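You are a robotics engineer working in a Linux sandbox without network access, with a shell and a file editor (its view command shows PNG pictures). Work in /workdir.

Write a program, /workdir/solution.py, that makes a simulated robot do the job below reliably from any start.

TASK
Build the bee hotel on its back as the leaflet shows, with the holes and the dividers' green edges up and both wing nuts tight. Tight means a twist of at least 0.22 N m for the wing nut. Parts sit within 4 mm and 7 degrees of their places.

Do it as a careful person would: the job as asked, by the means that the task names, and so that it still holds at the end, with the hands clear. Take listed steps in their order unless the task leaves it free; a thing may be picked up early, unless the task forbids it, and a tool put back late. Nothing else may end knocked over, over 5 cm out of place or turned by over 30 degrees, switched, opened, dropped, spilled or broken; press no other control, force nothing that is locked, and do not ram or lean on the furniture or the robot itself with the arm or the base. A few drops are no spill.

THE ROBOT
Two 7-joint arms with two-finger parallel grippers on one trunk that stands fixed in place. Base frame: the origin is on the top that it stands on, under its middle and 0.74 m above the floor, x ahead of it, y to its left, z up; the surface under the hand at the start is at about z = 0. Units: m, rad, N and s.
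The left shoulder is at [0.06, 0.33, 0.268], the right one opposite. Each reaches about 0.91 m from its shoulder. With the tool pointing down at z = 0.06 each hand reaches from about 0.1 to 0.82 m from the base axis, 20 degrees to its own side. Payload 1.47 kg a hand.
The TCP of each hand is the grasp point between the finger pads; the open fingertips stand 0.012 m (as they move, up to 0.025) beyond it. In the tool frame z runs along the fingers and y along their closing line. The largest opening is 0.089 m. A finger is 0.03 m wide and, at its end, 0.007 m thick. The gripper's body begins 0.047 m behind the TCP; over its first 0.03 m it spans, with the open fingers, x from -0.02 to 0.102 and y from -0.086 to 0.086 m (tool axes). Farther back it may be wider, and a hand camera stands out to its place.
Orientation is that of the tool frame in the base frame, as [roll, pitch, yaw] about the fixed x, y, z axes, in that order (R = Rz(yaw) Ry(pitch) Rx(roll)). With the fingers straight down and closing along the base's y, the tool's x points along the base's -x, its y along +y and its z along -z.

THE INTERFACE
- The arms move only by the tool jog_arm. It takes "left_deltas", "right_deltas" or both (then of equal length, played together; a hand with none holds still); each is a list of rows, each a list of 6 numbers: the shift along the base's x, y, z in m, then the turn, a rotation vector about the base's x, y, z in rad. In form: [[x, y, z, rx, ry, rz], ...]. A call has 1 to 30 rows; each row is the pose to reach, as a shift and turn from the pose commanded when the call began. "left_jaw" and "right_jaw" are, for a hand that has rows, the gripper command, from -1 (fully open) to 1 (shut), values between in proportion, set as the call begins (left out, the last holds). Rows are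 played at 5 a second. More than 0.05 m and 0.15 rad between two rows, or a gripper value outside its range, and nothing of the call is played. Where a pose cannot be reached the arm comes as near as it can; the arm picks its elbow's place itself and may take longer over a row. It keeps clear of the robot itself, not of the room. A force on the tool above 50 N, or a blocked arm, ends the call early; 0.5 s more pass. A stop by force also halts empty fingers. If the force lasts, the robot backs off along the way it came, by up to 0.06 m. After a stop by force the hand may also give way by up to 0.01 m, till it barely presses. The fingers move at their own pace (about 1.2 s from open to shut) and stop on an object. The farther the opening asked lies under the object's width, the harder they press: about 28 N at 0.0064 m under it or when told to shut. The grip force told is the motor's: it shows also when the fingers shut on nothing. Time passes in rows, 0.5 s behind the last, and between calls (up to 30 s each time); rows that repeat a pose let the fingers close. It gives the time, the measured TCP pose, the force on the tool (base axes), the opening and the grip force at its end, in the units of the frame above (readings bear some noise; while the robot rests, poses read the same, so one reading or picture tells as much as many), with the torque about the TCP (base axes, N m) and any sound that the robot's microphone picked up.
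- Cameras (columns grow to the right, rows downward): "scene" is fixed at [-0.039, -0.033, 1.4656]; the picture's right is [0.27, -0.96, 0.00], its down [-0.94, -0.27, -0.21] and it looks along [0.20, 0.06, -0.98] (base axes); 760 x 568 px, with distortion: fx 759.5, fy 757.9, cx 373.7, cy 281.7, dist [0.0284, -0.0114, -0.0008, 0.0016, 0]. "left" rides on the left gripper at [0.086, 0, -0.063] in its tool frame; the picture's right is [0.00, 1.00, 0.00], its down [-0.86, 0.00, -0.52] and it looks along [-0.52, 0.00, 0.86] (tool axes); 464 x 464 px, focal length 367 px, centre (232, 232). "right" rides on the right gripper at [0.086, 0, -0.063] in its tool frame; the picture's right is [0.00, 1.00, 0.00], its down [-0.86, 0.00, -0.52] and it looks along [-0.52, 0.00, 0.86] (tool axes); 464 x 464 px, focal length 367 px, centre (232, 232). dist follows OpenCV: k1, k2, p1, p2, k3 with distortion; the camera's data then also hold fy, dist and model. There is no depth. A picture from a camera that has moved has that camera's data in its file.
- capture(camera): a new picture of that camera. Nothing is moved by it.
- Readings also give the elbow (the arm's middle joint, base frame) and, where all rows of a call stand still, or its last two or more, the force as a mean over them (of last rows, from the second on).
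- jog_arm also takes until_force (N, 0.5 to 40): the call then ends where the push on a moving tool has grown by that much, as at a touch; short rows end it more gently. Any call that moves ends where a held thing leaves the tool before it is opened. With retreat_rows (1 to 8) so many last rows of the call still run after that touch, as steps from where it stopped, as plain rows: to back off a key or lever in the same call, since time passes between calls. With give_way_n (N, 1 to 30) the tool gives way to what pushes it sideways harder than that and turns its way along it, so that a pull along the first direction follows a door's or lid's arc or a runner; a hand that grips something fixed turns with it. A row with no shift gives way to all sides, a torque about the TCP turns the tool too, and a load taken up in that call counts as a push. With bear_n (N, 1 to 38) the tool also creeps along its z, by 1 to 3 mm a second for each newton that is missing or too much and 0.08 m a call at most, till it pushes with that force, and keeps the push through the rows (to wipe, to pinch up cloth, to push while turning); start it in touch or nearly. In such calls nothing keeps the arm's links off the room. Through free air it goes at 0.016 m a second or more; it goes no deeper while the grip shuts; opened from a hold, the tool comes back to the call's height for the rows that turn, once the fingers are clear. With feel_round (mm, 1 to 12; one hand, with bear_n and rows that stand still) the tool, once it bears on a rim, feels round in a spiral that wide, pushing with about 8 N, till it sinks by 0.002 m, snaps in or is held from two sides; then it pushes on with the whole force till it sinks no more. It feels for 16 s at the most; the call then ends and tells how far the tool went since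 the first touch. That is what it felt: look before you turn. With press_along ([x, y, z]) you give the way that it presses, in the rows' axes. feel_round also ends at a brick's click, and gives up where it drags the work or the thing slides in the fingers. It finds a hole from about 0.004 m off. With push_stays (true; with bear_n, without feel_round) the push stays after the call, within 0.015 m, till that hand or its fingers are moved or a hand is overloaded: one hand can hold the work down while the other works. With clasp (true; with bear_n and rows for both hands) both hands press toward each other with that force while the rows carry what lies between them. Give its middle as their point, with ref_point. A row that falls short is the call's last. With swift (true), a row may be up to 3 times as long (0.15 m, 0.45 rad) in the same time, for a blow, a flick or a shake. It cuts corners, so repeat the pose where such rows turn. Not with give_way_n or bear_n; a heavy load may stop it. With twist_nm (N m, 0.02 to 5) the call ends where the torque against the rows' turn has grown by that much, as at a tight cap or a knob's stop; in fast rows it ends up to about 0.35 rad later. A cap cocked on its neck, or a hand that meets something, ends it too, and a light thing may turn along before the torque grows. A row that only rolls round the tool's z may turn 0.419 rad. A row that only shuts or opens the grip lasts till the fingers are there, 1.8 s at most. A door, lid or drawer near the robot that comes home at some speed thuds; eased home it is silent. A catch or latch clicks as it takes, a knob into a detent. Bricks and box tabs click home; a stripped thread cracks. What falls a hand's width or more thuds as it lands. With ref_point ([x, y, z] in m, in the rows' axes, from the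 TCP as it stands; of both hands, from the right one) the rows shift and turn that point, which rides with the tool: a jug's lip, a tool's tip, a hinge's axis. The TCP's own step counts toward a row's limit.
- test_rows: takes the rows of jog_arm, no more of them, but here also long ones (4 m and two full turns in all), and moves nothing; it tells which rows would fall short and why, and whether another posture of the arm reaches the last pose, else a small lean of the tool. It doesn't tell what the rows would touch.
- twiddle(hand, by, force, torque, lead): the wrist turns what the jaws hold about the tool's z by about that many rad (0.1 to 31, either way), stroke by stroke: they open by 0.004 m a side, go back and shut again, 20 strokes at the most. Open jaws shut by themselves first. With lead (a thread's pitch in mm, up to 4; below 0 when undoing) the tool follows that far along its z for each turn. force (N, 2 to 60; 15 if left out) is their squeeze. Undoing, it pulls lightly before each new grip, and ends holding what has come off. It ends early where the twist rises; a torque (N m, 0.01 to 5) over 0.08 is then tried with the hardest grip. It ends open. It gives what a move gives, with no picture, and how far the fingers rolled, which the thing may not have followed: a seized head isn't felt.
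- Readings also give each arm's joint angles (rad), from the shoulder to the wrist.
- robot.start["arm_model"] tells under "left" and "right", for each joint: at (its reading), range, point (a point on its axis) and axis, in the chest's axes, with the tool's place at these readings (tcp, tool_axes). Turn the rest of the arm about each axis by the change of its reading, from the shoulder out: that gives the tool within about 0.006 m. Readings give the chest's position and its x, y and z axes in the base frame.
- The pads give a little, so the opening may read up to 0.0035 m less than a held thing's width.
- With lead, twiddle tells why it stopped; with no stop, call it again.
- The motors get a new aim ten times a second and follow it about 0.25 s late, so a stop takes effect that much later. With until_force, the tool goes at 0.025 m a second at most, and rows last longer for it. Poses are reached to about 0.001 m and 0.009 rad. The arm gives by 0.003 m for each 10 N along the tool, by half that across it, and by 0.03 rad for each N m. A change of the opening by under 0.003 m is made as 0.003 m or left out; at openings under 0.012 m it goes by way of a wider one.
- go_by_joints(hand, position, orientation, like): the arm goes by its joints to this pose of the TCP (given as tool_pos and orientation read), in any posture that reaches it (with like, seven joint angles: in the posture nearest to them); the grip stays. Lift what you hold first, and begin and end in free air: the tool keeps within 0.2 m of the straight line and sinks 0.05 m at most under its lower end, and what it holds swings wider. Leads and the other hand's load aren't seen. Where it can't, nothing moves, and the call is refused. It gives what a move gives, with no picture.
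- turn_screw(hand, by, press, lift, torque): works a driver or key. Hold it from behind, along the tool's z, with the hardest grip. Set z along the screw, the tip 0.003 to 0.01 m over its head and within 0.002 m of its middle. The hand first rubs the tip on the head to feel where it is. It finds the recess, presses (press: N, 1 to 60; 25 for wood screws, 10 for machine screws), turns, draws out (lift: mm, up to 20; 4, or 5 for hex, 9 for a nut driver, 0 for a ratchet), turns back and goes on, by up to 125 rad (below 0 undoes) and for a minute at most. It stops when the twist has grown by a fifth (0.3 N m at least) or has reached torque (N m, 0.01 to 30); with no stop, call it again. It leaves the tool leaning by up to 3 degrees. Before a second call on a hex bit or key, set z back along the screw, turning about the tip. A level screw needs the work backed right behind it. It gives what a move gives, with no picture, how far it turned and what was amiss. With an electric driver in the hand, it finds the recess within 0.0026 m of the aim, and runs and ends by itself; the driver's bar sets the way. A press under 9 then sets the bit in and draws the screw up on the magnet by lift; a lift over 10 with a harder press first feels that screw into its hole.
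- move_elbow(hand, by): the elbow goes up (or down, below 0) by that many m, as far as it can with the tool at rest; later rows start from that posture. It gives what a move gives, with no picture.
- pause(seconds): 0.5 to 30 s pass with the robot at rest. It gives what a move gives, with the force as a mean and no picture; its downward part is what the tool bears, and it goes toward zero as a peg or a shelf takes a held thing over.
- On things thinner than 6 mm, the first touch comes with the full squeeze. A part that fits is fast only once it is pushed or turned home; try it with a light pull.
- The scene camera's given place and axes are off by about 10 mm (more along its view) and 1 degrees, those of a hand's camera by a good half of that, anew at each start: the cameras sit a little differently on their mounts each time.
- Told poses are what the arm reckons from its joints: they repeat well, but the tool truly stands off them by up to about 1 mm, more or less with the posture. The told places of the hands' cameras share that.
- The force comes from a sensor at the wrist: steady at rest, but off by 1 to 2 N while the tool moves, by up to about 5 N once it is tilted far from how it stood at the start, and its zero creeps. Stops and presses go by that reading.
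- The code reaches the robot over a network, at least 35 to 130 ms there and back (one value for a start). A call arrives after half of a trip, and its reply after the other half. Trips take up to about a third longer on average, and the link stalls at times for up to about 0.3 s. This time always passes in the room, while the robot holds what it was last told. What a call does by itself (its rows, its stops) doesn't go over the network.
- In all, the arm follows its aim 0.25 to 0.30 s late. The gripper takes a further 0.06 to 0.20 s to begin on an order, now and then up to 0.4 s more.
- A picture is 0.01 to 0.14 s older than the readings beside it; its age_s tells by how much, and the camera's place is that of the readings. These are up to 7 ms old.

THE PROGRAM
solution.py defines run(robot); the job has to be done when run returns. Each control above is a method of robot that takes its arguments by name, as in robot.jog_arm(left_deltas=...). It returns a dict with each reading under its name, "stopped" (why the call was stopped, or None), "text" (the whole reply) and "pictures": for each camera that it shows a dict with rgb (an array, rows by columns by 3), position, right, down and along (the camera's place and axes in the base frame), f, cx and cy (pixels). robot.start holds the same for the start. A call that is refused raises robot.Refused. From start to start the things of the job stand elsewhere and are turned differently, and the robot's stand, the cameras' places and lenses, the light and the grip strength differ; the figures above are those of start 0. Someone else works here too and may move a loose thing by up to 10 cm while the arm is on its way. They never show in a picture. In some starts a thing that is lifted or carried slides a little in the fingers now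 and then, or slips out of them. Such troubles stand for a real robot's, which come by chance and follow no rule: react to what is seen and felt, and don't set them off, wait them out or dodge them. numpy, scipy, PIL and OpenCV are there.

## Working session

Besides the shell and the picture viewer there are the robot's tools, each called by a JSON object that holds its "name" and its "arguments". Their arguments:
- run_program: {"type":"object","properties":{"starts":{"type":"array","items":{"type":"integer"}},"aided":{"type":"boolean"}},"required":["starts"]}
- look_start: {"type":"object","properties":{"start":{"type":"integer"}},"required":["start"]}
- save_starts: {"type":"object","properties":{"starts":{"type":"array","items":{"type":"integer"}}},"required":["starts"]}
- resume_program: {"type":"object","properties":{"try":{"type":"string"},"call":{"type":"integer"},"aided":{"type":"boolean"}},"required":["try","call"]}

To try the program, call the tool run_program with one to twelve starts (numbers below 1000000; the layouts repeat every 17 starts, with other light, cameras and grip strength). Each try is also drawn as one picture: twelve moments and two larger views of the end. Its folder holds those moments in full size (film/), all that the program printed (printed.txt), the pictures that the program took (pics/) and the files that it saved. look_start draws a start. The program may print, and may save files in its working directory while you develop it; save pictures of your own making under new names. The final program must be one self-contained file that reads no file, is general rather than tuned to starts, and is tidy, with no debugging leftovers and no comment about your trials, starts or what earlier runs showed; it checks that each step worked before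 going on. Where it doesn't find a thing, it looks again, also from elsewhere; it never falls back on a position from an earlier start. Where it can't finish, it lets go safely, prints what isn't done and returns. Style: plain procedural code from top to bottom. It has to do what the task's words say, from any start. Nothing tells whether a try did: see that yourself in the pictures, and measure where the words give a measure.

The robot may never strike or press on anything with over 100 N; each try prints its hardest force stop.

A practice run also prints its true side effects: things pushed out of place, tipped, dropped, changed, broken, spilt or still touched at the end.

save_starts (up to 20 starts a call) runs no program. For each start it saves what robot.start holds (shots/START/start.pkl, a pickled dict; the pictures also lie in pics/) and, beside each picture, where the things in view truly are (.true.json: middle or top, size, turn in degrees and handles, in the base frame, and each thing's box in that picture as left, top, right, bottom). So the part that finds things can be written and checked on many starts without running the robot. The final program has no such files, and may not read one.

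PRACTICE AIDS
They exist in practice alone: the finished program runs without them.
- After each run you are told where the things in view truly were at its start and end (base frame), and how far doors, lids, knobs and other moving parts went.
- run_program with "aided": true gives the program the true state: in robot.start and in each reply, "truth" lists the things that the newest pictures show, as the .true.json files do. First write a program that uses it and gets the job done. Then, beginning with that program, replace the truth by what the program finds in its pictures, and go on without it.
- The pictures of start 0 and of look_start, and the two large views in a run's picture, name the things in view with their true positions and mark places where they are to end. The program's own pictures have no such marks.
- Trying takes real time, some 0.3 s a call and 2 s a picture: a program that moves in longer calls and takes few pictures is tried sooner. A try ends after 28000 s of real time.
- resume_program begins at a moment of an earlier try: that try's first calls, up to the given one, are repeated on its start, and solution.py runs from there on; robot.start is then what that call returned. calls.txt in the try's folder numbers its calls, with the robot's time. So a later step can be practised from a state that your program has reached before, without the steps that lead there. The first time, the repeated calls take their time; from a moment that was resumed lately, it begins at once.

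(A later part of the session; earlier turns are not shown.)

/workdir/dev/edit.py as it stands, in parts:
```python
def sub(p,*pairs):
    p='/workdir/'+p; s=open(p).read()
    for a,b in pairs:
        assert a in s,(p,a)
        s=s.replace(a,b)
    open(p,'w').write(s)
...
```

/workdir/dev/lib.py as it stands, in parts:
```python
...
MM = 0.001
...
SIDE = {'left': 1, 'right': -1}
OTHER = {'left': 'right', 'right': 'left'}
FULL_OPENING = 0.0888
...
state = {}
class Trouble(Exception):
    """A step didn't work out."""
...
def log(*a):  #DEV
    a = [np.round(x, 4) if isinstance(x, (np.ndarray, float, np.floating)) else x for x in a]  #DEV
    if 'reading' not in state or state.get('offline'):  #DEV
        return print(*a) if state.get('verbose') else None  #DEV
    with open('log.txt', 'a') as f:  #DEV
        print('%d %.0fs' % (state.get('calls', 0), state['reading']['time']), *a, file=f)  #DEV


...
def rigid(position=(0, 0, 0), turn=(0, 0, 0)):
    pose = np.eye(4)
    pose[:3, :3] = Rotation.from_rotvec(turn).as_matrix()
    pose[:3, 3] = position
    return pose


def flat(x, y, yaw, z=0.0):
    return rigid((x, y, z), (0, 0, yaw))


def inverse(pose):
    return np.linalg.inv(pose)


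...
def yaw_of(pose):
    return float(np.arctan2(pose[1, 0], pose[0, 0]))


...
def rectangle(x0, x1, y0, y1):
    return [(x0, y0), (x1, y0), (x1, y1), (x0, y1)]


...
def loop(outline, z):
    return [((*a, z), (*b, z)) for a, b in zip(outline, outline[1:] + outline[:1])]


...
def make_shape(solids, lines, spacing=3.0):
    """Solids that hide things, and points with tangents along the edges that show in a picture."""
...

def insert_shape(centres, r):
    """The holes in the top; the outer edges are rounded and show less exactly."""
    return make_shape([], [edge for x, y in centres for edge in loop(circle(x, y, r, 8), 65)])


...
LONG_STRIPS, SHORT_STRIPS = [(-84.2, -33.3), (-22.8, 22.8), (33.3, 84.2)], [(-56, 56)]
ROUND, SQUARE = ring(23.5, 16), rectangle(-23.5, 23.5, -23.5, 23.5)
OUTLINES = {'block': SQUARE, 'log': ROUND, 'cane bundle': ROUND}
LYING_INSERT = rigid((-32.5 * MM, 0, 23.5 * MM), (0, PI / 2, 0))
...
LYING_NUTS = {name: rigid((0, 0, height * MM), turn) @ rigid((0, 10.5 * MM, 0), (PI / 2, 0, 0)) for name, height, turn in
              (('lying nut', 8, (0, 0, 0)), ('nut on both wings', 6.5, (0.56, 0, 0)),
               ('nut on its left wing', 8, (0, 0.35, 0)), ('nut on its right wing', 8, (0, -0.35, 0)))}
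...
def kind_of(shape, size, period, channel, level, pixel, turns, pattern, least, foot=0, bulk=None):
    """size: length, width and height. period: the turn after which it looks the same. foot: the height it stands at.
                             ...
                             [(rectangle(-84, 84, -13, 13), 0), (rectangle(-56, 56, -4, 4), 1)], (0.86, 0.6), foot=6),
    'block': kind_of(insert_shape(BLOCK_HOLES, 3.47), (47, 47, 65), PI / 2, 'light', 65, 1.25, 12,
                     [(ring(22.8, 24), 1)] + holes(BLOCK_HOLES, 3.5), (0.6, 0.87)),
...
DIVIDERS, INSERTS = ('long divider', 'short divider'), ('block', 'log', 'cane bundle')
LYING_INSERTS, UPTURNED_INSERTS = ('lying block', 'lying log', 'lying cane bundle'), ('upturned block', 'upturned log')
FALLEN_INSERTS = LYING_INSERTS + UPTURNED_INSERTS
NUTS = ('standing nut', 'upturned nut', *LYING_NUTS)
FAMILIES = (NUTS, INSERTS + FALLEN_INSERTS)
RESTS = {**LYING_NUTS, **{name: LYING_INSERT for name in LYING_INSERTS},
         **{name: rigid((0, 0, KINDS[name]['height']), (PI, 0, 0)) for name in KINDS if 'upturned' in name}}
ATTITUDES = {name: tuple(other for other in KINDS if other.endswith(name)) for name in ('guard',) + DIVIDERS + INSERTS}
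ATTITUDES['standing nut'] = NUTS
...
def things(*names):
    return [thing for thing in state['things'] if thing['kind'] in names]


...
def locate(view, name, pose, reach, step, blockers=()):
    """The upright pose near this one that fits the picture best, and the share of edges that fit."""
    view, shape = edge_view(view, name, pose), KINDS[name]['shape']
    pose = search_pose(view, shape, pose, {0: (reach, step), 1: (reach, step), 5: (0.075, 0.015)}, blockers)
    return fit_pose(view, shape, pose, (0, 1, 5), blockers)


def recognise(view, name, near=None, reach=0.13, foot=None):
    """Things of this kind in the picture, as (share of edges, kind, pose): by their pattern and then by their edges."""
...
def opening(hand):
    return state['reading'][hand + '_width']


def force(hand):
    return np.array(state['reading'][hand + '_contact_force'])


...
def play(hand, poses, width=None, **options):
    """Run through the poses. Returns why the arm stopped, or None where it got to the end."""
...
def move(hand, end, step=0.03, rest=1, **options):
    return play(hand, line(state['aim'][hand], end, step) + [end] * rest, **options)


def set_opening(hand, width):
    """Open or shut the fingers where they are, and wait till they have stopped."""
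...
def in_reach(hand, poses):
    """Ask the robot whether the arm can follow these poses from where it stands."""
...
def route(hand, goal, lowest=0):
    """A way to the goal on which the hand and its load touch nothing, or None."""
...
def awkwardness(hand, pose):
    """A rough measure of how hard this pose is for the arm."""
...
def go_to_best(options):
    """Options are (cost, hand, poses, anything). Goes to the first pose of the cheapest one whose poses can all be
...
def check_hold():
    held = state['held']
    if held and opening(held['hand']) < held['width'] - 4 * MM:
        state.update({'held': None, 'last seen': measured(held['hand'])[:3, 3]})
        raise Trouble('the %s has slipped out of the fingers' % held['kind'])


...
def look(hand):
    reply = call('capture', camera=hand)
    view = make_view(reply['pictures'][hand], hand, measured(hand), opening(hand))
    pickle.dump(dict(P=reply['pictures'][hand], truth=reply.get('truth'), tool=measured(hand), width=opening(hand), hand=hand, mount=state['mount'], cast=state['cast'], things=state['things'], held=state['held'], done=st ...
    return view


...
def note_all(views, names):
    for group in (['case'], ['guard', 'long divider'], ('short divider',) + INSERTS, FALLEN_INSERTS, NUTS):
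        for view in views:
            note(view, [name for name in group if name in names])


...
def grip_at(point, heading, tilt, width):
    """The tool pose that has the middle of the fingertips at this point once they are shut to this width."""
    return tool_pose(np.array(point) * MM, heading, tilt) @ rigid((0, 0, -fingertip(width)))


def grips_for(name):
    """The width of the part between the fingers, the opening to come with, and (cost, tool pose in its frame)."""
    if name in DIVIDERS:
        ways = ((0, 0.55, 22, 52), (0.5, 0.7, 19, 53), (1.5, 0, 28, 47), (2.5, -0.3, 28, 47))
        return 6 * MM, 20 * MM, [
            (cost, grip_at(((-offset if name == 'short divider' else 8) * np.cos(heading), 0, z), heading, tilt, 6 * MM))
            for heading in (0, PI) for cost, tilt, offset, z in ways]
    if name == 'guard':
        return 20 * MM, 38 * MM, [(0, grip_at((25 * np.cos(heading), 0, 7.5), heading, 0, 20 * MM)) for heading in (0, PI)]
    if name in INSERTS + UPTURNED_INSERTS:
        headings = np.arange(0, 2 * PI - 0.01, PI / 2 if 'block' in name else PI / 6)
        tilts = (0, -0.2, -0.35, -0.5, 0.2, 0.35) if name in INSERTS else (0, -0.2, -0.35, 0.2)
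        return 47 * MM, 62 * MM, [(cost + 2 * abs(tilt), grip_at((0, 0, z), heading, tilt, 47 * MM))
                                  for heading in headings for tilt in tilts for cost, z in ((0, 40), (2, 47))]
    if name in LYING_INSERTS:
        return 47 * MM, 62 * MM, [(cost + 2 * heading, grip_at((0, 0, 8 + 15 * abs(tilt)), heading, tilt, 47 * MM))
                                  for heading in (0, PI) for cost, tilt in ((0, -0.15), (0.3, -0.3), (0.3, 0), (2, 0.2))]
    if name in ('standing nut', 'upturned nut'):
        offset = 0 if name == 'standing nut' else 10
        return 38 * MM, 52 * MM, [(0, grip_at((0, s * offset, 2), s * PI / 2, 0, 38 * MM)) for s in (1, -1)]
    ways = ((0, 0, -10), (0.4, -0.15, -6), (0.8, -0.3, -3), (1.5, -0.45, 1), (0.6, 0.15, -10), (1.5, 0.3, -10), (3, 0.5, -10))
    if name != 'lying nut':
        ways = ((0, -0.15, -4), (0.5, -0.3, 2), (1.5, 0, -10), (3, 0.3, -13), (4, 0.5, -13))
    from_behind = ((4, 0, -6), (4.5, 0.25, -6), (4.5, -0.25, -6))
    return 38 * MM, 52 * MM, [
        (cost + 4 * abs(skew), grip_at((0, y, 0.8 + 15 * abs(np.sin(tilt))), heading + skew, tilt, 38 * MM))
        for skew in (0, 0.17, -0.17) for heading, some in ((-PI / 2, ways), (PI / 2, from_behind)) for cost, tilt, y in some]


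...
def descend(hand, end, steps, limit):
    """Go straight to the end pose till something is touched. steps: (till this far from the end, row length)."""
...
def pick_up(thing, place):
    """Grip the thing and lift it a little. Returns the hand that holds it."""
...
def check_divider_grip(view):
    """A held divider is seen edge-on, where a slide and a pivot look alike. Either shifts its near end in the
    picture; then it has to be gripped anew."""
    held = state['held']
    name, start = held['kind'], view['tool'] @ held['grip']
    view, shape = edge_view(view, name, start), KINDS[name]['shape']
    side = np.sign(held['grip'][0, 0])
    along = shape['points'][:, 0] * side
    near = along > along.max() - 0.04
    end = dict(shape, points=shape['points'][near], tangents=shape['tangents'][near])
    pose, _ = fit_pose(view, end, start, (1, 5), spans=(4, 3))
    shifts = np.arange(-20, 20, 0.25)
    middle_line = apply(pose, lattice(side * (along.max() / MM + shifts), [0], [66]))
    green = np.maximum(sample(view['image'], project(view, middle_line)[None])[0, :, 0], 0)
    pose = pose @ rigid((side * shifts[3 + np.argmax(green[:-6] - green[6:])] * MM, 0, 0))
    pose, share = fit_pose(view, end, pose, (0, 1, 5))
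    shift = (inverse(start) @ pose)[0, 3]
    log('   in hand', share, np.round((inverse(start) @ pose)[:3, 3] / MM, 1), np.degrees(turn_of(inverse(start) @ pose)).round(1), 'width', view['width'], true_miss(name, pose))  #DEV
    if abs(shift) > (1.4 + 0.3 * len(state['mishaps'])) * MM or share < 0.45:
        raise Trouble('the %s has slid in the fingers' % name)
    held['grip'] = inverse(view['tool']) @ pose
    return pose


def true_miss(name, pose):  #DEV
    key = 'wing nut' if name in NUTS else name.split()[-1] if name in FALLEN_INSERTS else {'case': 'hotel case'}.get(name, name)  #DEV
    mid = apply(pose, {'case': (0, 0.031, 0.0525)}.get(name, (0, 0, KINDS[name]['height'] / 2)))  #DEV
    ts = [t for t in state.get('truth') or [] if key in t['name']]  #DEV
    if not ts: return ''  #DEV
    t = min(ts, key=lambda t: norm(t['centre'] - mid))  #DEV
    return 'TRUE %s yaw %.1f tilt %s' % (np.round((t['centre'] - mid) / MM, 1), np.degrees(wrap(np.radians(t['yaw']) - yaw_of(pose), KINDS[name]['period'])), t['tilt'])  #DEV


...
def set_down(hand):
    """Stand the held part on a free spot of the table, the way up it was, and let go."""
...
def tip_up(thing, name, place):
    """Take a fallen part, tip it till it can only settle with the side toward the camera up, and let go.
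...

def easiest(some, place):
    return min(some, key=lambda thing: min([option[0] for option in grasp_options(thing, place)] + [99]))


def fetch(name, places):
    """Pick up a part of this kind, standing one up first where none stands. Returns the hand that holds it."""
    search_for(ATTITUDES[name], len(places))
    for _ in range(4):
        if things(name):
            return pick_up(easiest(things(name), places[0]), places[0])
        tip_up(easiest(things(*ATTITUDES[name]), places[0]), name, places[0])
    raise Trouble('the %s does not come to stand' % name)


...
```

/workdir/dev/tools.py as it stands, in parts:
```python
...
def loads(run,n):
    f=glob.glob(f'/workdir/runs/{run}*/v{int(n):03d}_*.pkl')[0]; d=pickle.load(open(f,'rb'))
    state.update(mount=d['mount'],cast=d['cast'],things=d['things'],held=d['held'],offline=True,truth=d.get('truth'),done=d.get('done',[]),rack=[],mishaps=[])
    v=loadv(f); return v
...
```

```bash
cd /workdir/dev && cat > e.py <<'E'
from edit import *
sub('src/50_parts.py',('''    pose = pose @ rigid((side * shifts[3 + np.argmax(green[:-6] - green[6:])] * MM, 0, 0))
''','''    drop = green[:-6] - green[6:]
    if drop.max() < 6:
        log('   NOTE glare')  #DEV
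        return start
    pose = pose @ rigid((side * shifts[3 + np.argmax(drop)] * MM, 0, 0))
'''),
('''picture; then it has to be gripped anew."""''','''picture; then it has to be gripped anew. Where glare hides that end, the touch on the way in has to tell."""'''))

# flat dividers
sub('src/10_shapes.py',('''def insert_shape(centres, r):''','''def flat_divider_shape(half, slots):
    """A divider on its face, with its green edge toward y."""
    outlines = [rectangle(-half, half, -33, 33)] + slots
    lines = [edge for outline in outlines for edge in loop(outline, 6)] + [((-half, 29, 6), (half, 29, 6))]
    return make_shape([], lines)


def insert_shape(centres, r):'''),
('''ROUND, SQUARE =''','''PLATES = {'long divider': (84.2, [rectangle(x - 3.2, x + 3.2, 0, 33) for x in (-28, 28)]),
          'short divider': (56, [rectangle(-3.2, 3.2, -33, 0)])}
ROUND, SQUARE ='''),
('''    'block': kind_of(''','''    **{'flat ' + name: kind_of(flat_divider_shape(half, slots), (2 * half, 66, 6), 2 * PI, 'wood', 6, 2.5, 72,
                               [(rectangle(-half - 12, half + 12, -45, 45), 0), (rectangle(-half, half, -33, 29), 1)]
                               + [(slot, 0) for slot in slots], (0.6, 0.75))
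       for name, (half, slots) in PLATES.items()},
    'block': kind_of('''),
('''FALLEN_INSERTS = ''','''FLAT_DIVIDERS = ('flat long divider', 'flat short divider')
FALLEN_INSERTS = '''),
('''RESTS = {**LYING_NUTS, **{name: LYING_INSERT for name in LYING_INSERTS},
''','''RESTS = {**LYING_NUTS, **{name: LYING_INSERT for name in LYING_INSERTS},
         **{name: rigid((0, -33 * MM, 3 * MM), (-PI / 2, 0, 0)) for name in FLAT_DIVIDERS},
'''))
sub('src/40_plan.py',("('short divider',) + INSERTS, FALLEN_INSERTS, NUTS)","('short divider',) + INSERTS, FALLEN_INSERTS,\n                  FLAT_DIVIDERS, NUTS)"))
sub('src/50_parts.py',('''    if name == 'guard':
        return 20''','''    if name in FLAT_DIVIDERS:
        return 66 * MM, 82 * MM, [(cost, grip_at((x, 0, 0.8), heading, 0, 66 * MM))
                                  for heading in (0, PI) for cost, x in ((0, 30), (0, -30), (1, 44), (1, -44))]
    if name == 'guard':
        return 20'''),
("name.split()[-1] if name in FALLEN_INSERTS else","name.split()[-1] if name in FALLEN_INSERTS + FLAT_DIVIDERS else"))
sub('src/52_table.py',('''def easiest(some, place):''','''def hand_over(thing, name, place):
    """Take a flat divider by its edges, give it to the other hand by its faces, and let that one stand it up."""
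    giver = pick_up(thing, place)
    taker, in_hand, options = OTHER[giver], state['held']['grip'] @ RESTS[thing['kind']], []
    free_end = -np.sign(inverse(in_hand)[0, 3])
    for x, turn in ((0.36, 0), (0.33, 0.5), (0.33, -0.5), (0.42, 0)):
        for heading in (0, PI):
            divider = flat(x, 0, turn, 0.2) @ rigid(turn=(SIDE[giver] * PI / 4, 0, 0)) @ flat(0, 0, heading)
            pose = divider @ inverse(in_hand)
            if pose[2, 2] < 0:
                options.append((awkwardness(giver, pose) + abs(turn) + x, giver, [pose], divider))
    option = go_to_best(options)
    if option is None:
        return set_down(giver)
    grips = [grip_at((26 * free_end, 0, 50), heading, -0.2 * free_end * np.cos(heading), 6 * MM) for heading in (0, PI)]
    for grip in sorted(grips, key=lambda grip: awkwardness(taker, option[3] @ grip)):
        pose = option[3] @ grip
        way = route(taker, pose @ rigid((0, 0, -0.05)))
        if way and in_reach(taker, way + [pose]) and not play(taker, way, width=0.036):
            break
    else:
        raise Trouble('the other hand cannot take the %s over' % name)
    check_hold()
    divider, share = locate(look(taker), name, option[3], 6 * MM, MM)
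    log('   hand over', share, (inverse(option[3]) @ divider)[:3, 3] / MM, yaw_of(inverse(option[3]) @ divider), true_miss(name, divider))  #DEV
    if share < 0.35 or descend(taker, divider @ grip, [(0, 0.004)], 5) or not 3 * MM < set_opening(taker, 0) < 8 * MM:
        set_opening(taker, 0.036)
        move(taker, pose @ rigid((0, 0, -0.08)))
        raise Trouble('the other hand has missed the %s' % name)
    log('   taken', force(taker), force(giver))  #DEV
    set_opening(giver, FULL_OPENING)
    state['held'] = {'kind': name, 'grip': inverse(grip), 'width': opening(taker), 'hand': taker}
    move(giver, state['aim'][giver] @ rigid((0, 0, -0.08)), step=0.015)
    set_down(taker)


def easiest(some, place):'''),
('''        tip_up(easiest(things(*ATTITUDES[name]), places[0]), name, places[0])
''','''        stand_up = hand_over if name in DIVIDERS else tip_up
        stand_up(easiest(things(*ATTITUDES[name]), places[0]), name, places[0])
'''))
E
python3 e.py && cd .. && python3 dev/build.py --lib && cd dev && cat > t12.py <<'E'
from tools import *
import lib
for n in (131,134,137,162,165,176):
    v=loads('037_start54',n); state['verbose']=True; t=time.time()
    r=recognise(v,'flat short divider'); r2=recognise(v,'flat long divider'); print(n,[(s,p[:2,3],yaw_of(p)) for s,_,p in r],r2,time.time()-t)
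print(ATTITUDES)
E
python3 t12.py
```

```text
     seen flat short divider 0.9439 0.99 [ 0.2315 -0.068 ] -0.3114
     seen flat short divider 0.6899 0.3339 [ 0.2811 -0.2466] 1.3498
     seen flat short divider 0.6453 0.2437 [ 0.1196 -0.2225] -2.0707
     seen flat long divider 0.615 0.4905 [ 0.2582 -0.0763] 2.8313
     seen flat long divider 0.6112 0.4754 [ 0.205  -0.0592] 2.8301
131 [(0.9900345802307129, array([ 0.23154161, -0.0679717 ]), -0.31135272441662754)] [] 1.4726409912109375
     seen flat short divider 0.8675 0.6745 [ 0.2294 -0.072 ] 2.8317
     seen flat short divider 0.7809 0.2868 [ 0.2897 -0.2431] -1.1985
     seen flat short divider 0.6771 0.3179 [ 0.5059 -0.1949] 2.4842
134 [] [] 1.3154842853546143
     seen flat short divider 0.959 0.9785 [ 0.2318 -0.0687] -0.3115
     seen flat short divider 0.8312 0.3619 [ 0.1148 -0.2105] -2.9216
     seen flat short divider 0.7384 0.4356 [-0.0885  0.1385] -1.5685
     seen flat short divider 0.6316 0.2091 [0.0577 0.2993] -2.8986
     seen flat short divider 0.6108 0.2803 [0.2118 0.2218] -0.4005
     seen flat short divider 0.6017 0.2104 [0.2202 0.0229] 2.3312
     seen flat long divider 0.6194 0.4719 [ 0.2053 -0.06  ] 2.8296
     seen flat long divider 0.614 0.4795 [ 0.2584 -0.0771] 2.8308
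137 [(0.9784889817237854, array([ 0.23181737, -0.06873164]), -0.3114504515067686)] [] 1.9650423526763916
     seen flat short divider 0.8076 0.2721 [-0.0904 -0.4074] -1.6105
     seen flat short divider 0.8063 0.2697 [-0.091  -0.5115] -1.5734
     seen flat short divider 0.7623 0.267 [ 0.1157 -0.1786] -0.8756
     seen flat short divider 0.7481 0.3322 [-0.0912 -0.0903] -1.5706
     seen flat short divider 0.7324 0.2471 [-0.0909 -0.4666] -1.5717
     seen flat short divider 0.7321 0.2941 [-0.0907 -0.4355] -1.5765
     seen flat short divider 0.7309 0.2558 [-0.093  -0.0673] 1.5725
     seen flat short divider 0.7295 0.3174 [-0.0912 -0.1239] -1.5677
     seen flat short divider 0.7289 0.2706 [-0.0912 -0.1467] -1.5495
     seen flat short divider 0.718 0.209 [-0.093  -0.1915] 1.5671
     seen flat short divider 0.6703 0.3194 [ 0.1321 -0.653 ] 1.5586
     seen flat short divider 0.6387 0.1691 [ 0.0829 -0.3102] -0.703
     seen flat short divider 0.6206 0.2231 [ 0.2621 -0.2044] 2.2137
     seen flat short divider 0.6146 0.2821 [-0.0913 -0.0346] -1.5847
     seen flat long divider 0.6726 0.2666 [-0.092  -0.0943] -1.5711
     seen flat long divider 0.6371 0.0838 [-0.1311 -0.4312] 1.4129
     seen flat long divider 0.6301 0.007 [-0.114  -0.4889] 1.5745
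     seen flat long divider 0.6159 0.2455 [-0.0917 -0.4847] -1.5703
     seen flat long divider 0.6156 0.3042 [-0.0912 -0.4351] -1.5853
     seen flat long divider 0.6129 0.2564 [-0.0921 -0.1213] -1.5713
162 [] [] 2.8706233501434326
165 [] [] 1.1873221397399902
     seen flat short divider 0.8059 0.3394 [0.2212 0.1964] 1.1468
     seen flat short divider 0.8057 0.2547 [-0.0925  0.4914] -1.5556
     seen flat short divider 0.793 0.2828 [-0.0905  0.1575] -1.5801
     seen flat short divider 0.7364 0.2809 [-0.0917  0.4422] -1.5775
     seen flat short divider 0.7277 0.3745 [-0.0916  0.0934] -1.5677
     seen flat short divider 0.7206 0.4383 [0.2767 0.3697] 0.0033
     seen flat short divider 0.7143 0.3466 [-0.0934  0.1102] 1.573
     seen flat short divider 0.6914 0.2538 [-0.0937  0.4077] 1.5715
     seen flat short divider 0.6839 0.1875 [-0.0937  0.3772] 1.5733
     seen flat short divider 0.675 0.6828 [0.3037 0.3429] -1.5724
     seen flat short divider 0.6553 0.3857 [0.2767 0.3242] 3.1412
     seen flat short divider 0.6436 0.2605 [0.0367 0.3525] 0.3843
     seen flat short divider 0.6325 0.1451 [-0.0941  0.3485] 1.5589
     seen flat short divider 0.627 0.2477 [0.0362 0.3522] 0.3789
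     seen flat long divider 0.7453 0.3114 [-0.0924  0.1357] -1.573
     seen flat long divider 0.6783 0.3359 [-0.0923  0.0817] -1.5686
     seen flat long divider 0.6261 0.2616 [-0.0928  0.4662] -1.5701
     seen flat long divider 0.6235 0.2183 [0.0343 0.3394] -2.9915
     seen flat long divider 0.6232 0.1265 [-0.115   0.4702] 1.5397
176 [] [] 2.564443826675415
{'guard': ('guard',), 'long divider': ('long divider', 'flat long divider'), 'short divider': ('short divider', 'flat short divider'), 'block': ('block', 'lying block', 'upturned block'), 'log': ('log', 'lying log', 'upturned log'), 'cane bundle': ('cane bundle', 'lying cane bundle'), 'standing nut': ('standing nut', 'upturned nut', 'lying nut', 'nut on both wings', 'nut on its left wing', 'nut on its right wing')}
```

```bash
cd /workdir; ls; wc -l src/*.py; ls runs | tail -20; cat dev/build.py; cat dev/edit.py
```

```text
dev
pics
runs
shots
solution.py
src
start0
tmp
  107 src/00_head.py
  257 src/10_shapes.py
  192 src/20_vision.py
  191 src/25_find.py
  155 src/30_motion.py
  270 src/40_plan.py
  231 src/50_parts.py
  161 src/52_table.py
  167 src/55_case.py
  156 src/60_nuts.py
   67 src/90_run.py
 1954 total
033_start42
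033_start43
033_start44
033_start45
033_start46
034_start42
035_start42
036_start42
037_start37
037_start41
037_start44
037_start47
037_start48
037_start49
037_start50
037_start51
037_start52
037_start53
037_start54
037_start55
import sys,glob,re
final='--final' in sys.argv
parts=[a for a in sys.argv[1:] if not a.startswith('--')]
src=''.join(open(f).read() for f in sorted(glob.glob('/workdir/src/*.py')))
import base64,zlib
for p in parts:
    if p.endswith('.pk'): src+="\nimport base64,zlib\nRESUME=pickle.loads(zlib.decompress(base64.b64decode(%r)))\n"%base64.b64encode(zlib.compress(open(p,'rb').read()))
    else: src+='\n\n'+open(p).read()
if final:
    src=''.join(l for l in src.splitlines(True) if '#DEV' not in l)
    src=src.replace('.Refused as e:','.Refused:')
    src=re.sub(r'\n{4,}','\n\n\n',src).rstrip()+'\n'
out='/workdir/dev/lib.py' if '--lib' in sys.argv else '/workdir/solution.py'
open(out,'w').write(src); compile(src,out,'exec')
def sub(p,*pairs):
    p='/workdir/'+p; s=open(p).read()
    for a,b in pairs:
        assert a in s,(p,a)
        s=s.replace(a,b)
    open(p,'w').write(s)
def between(p,a,b,new):
    p='/workdir/'+p; s=open(p).read(); i=s.index(a); j=s.index(b,i+1) if b else len(s)
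    open(p,'w').write(s[:i]+new+s[j:])
```

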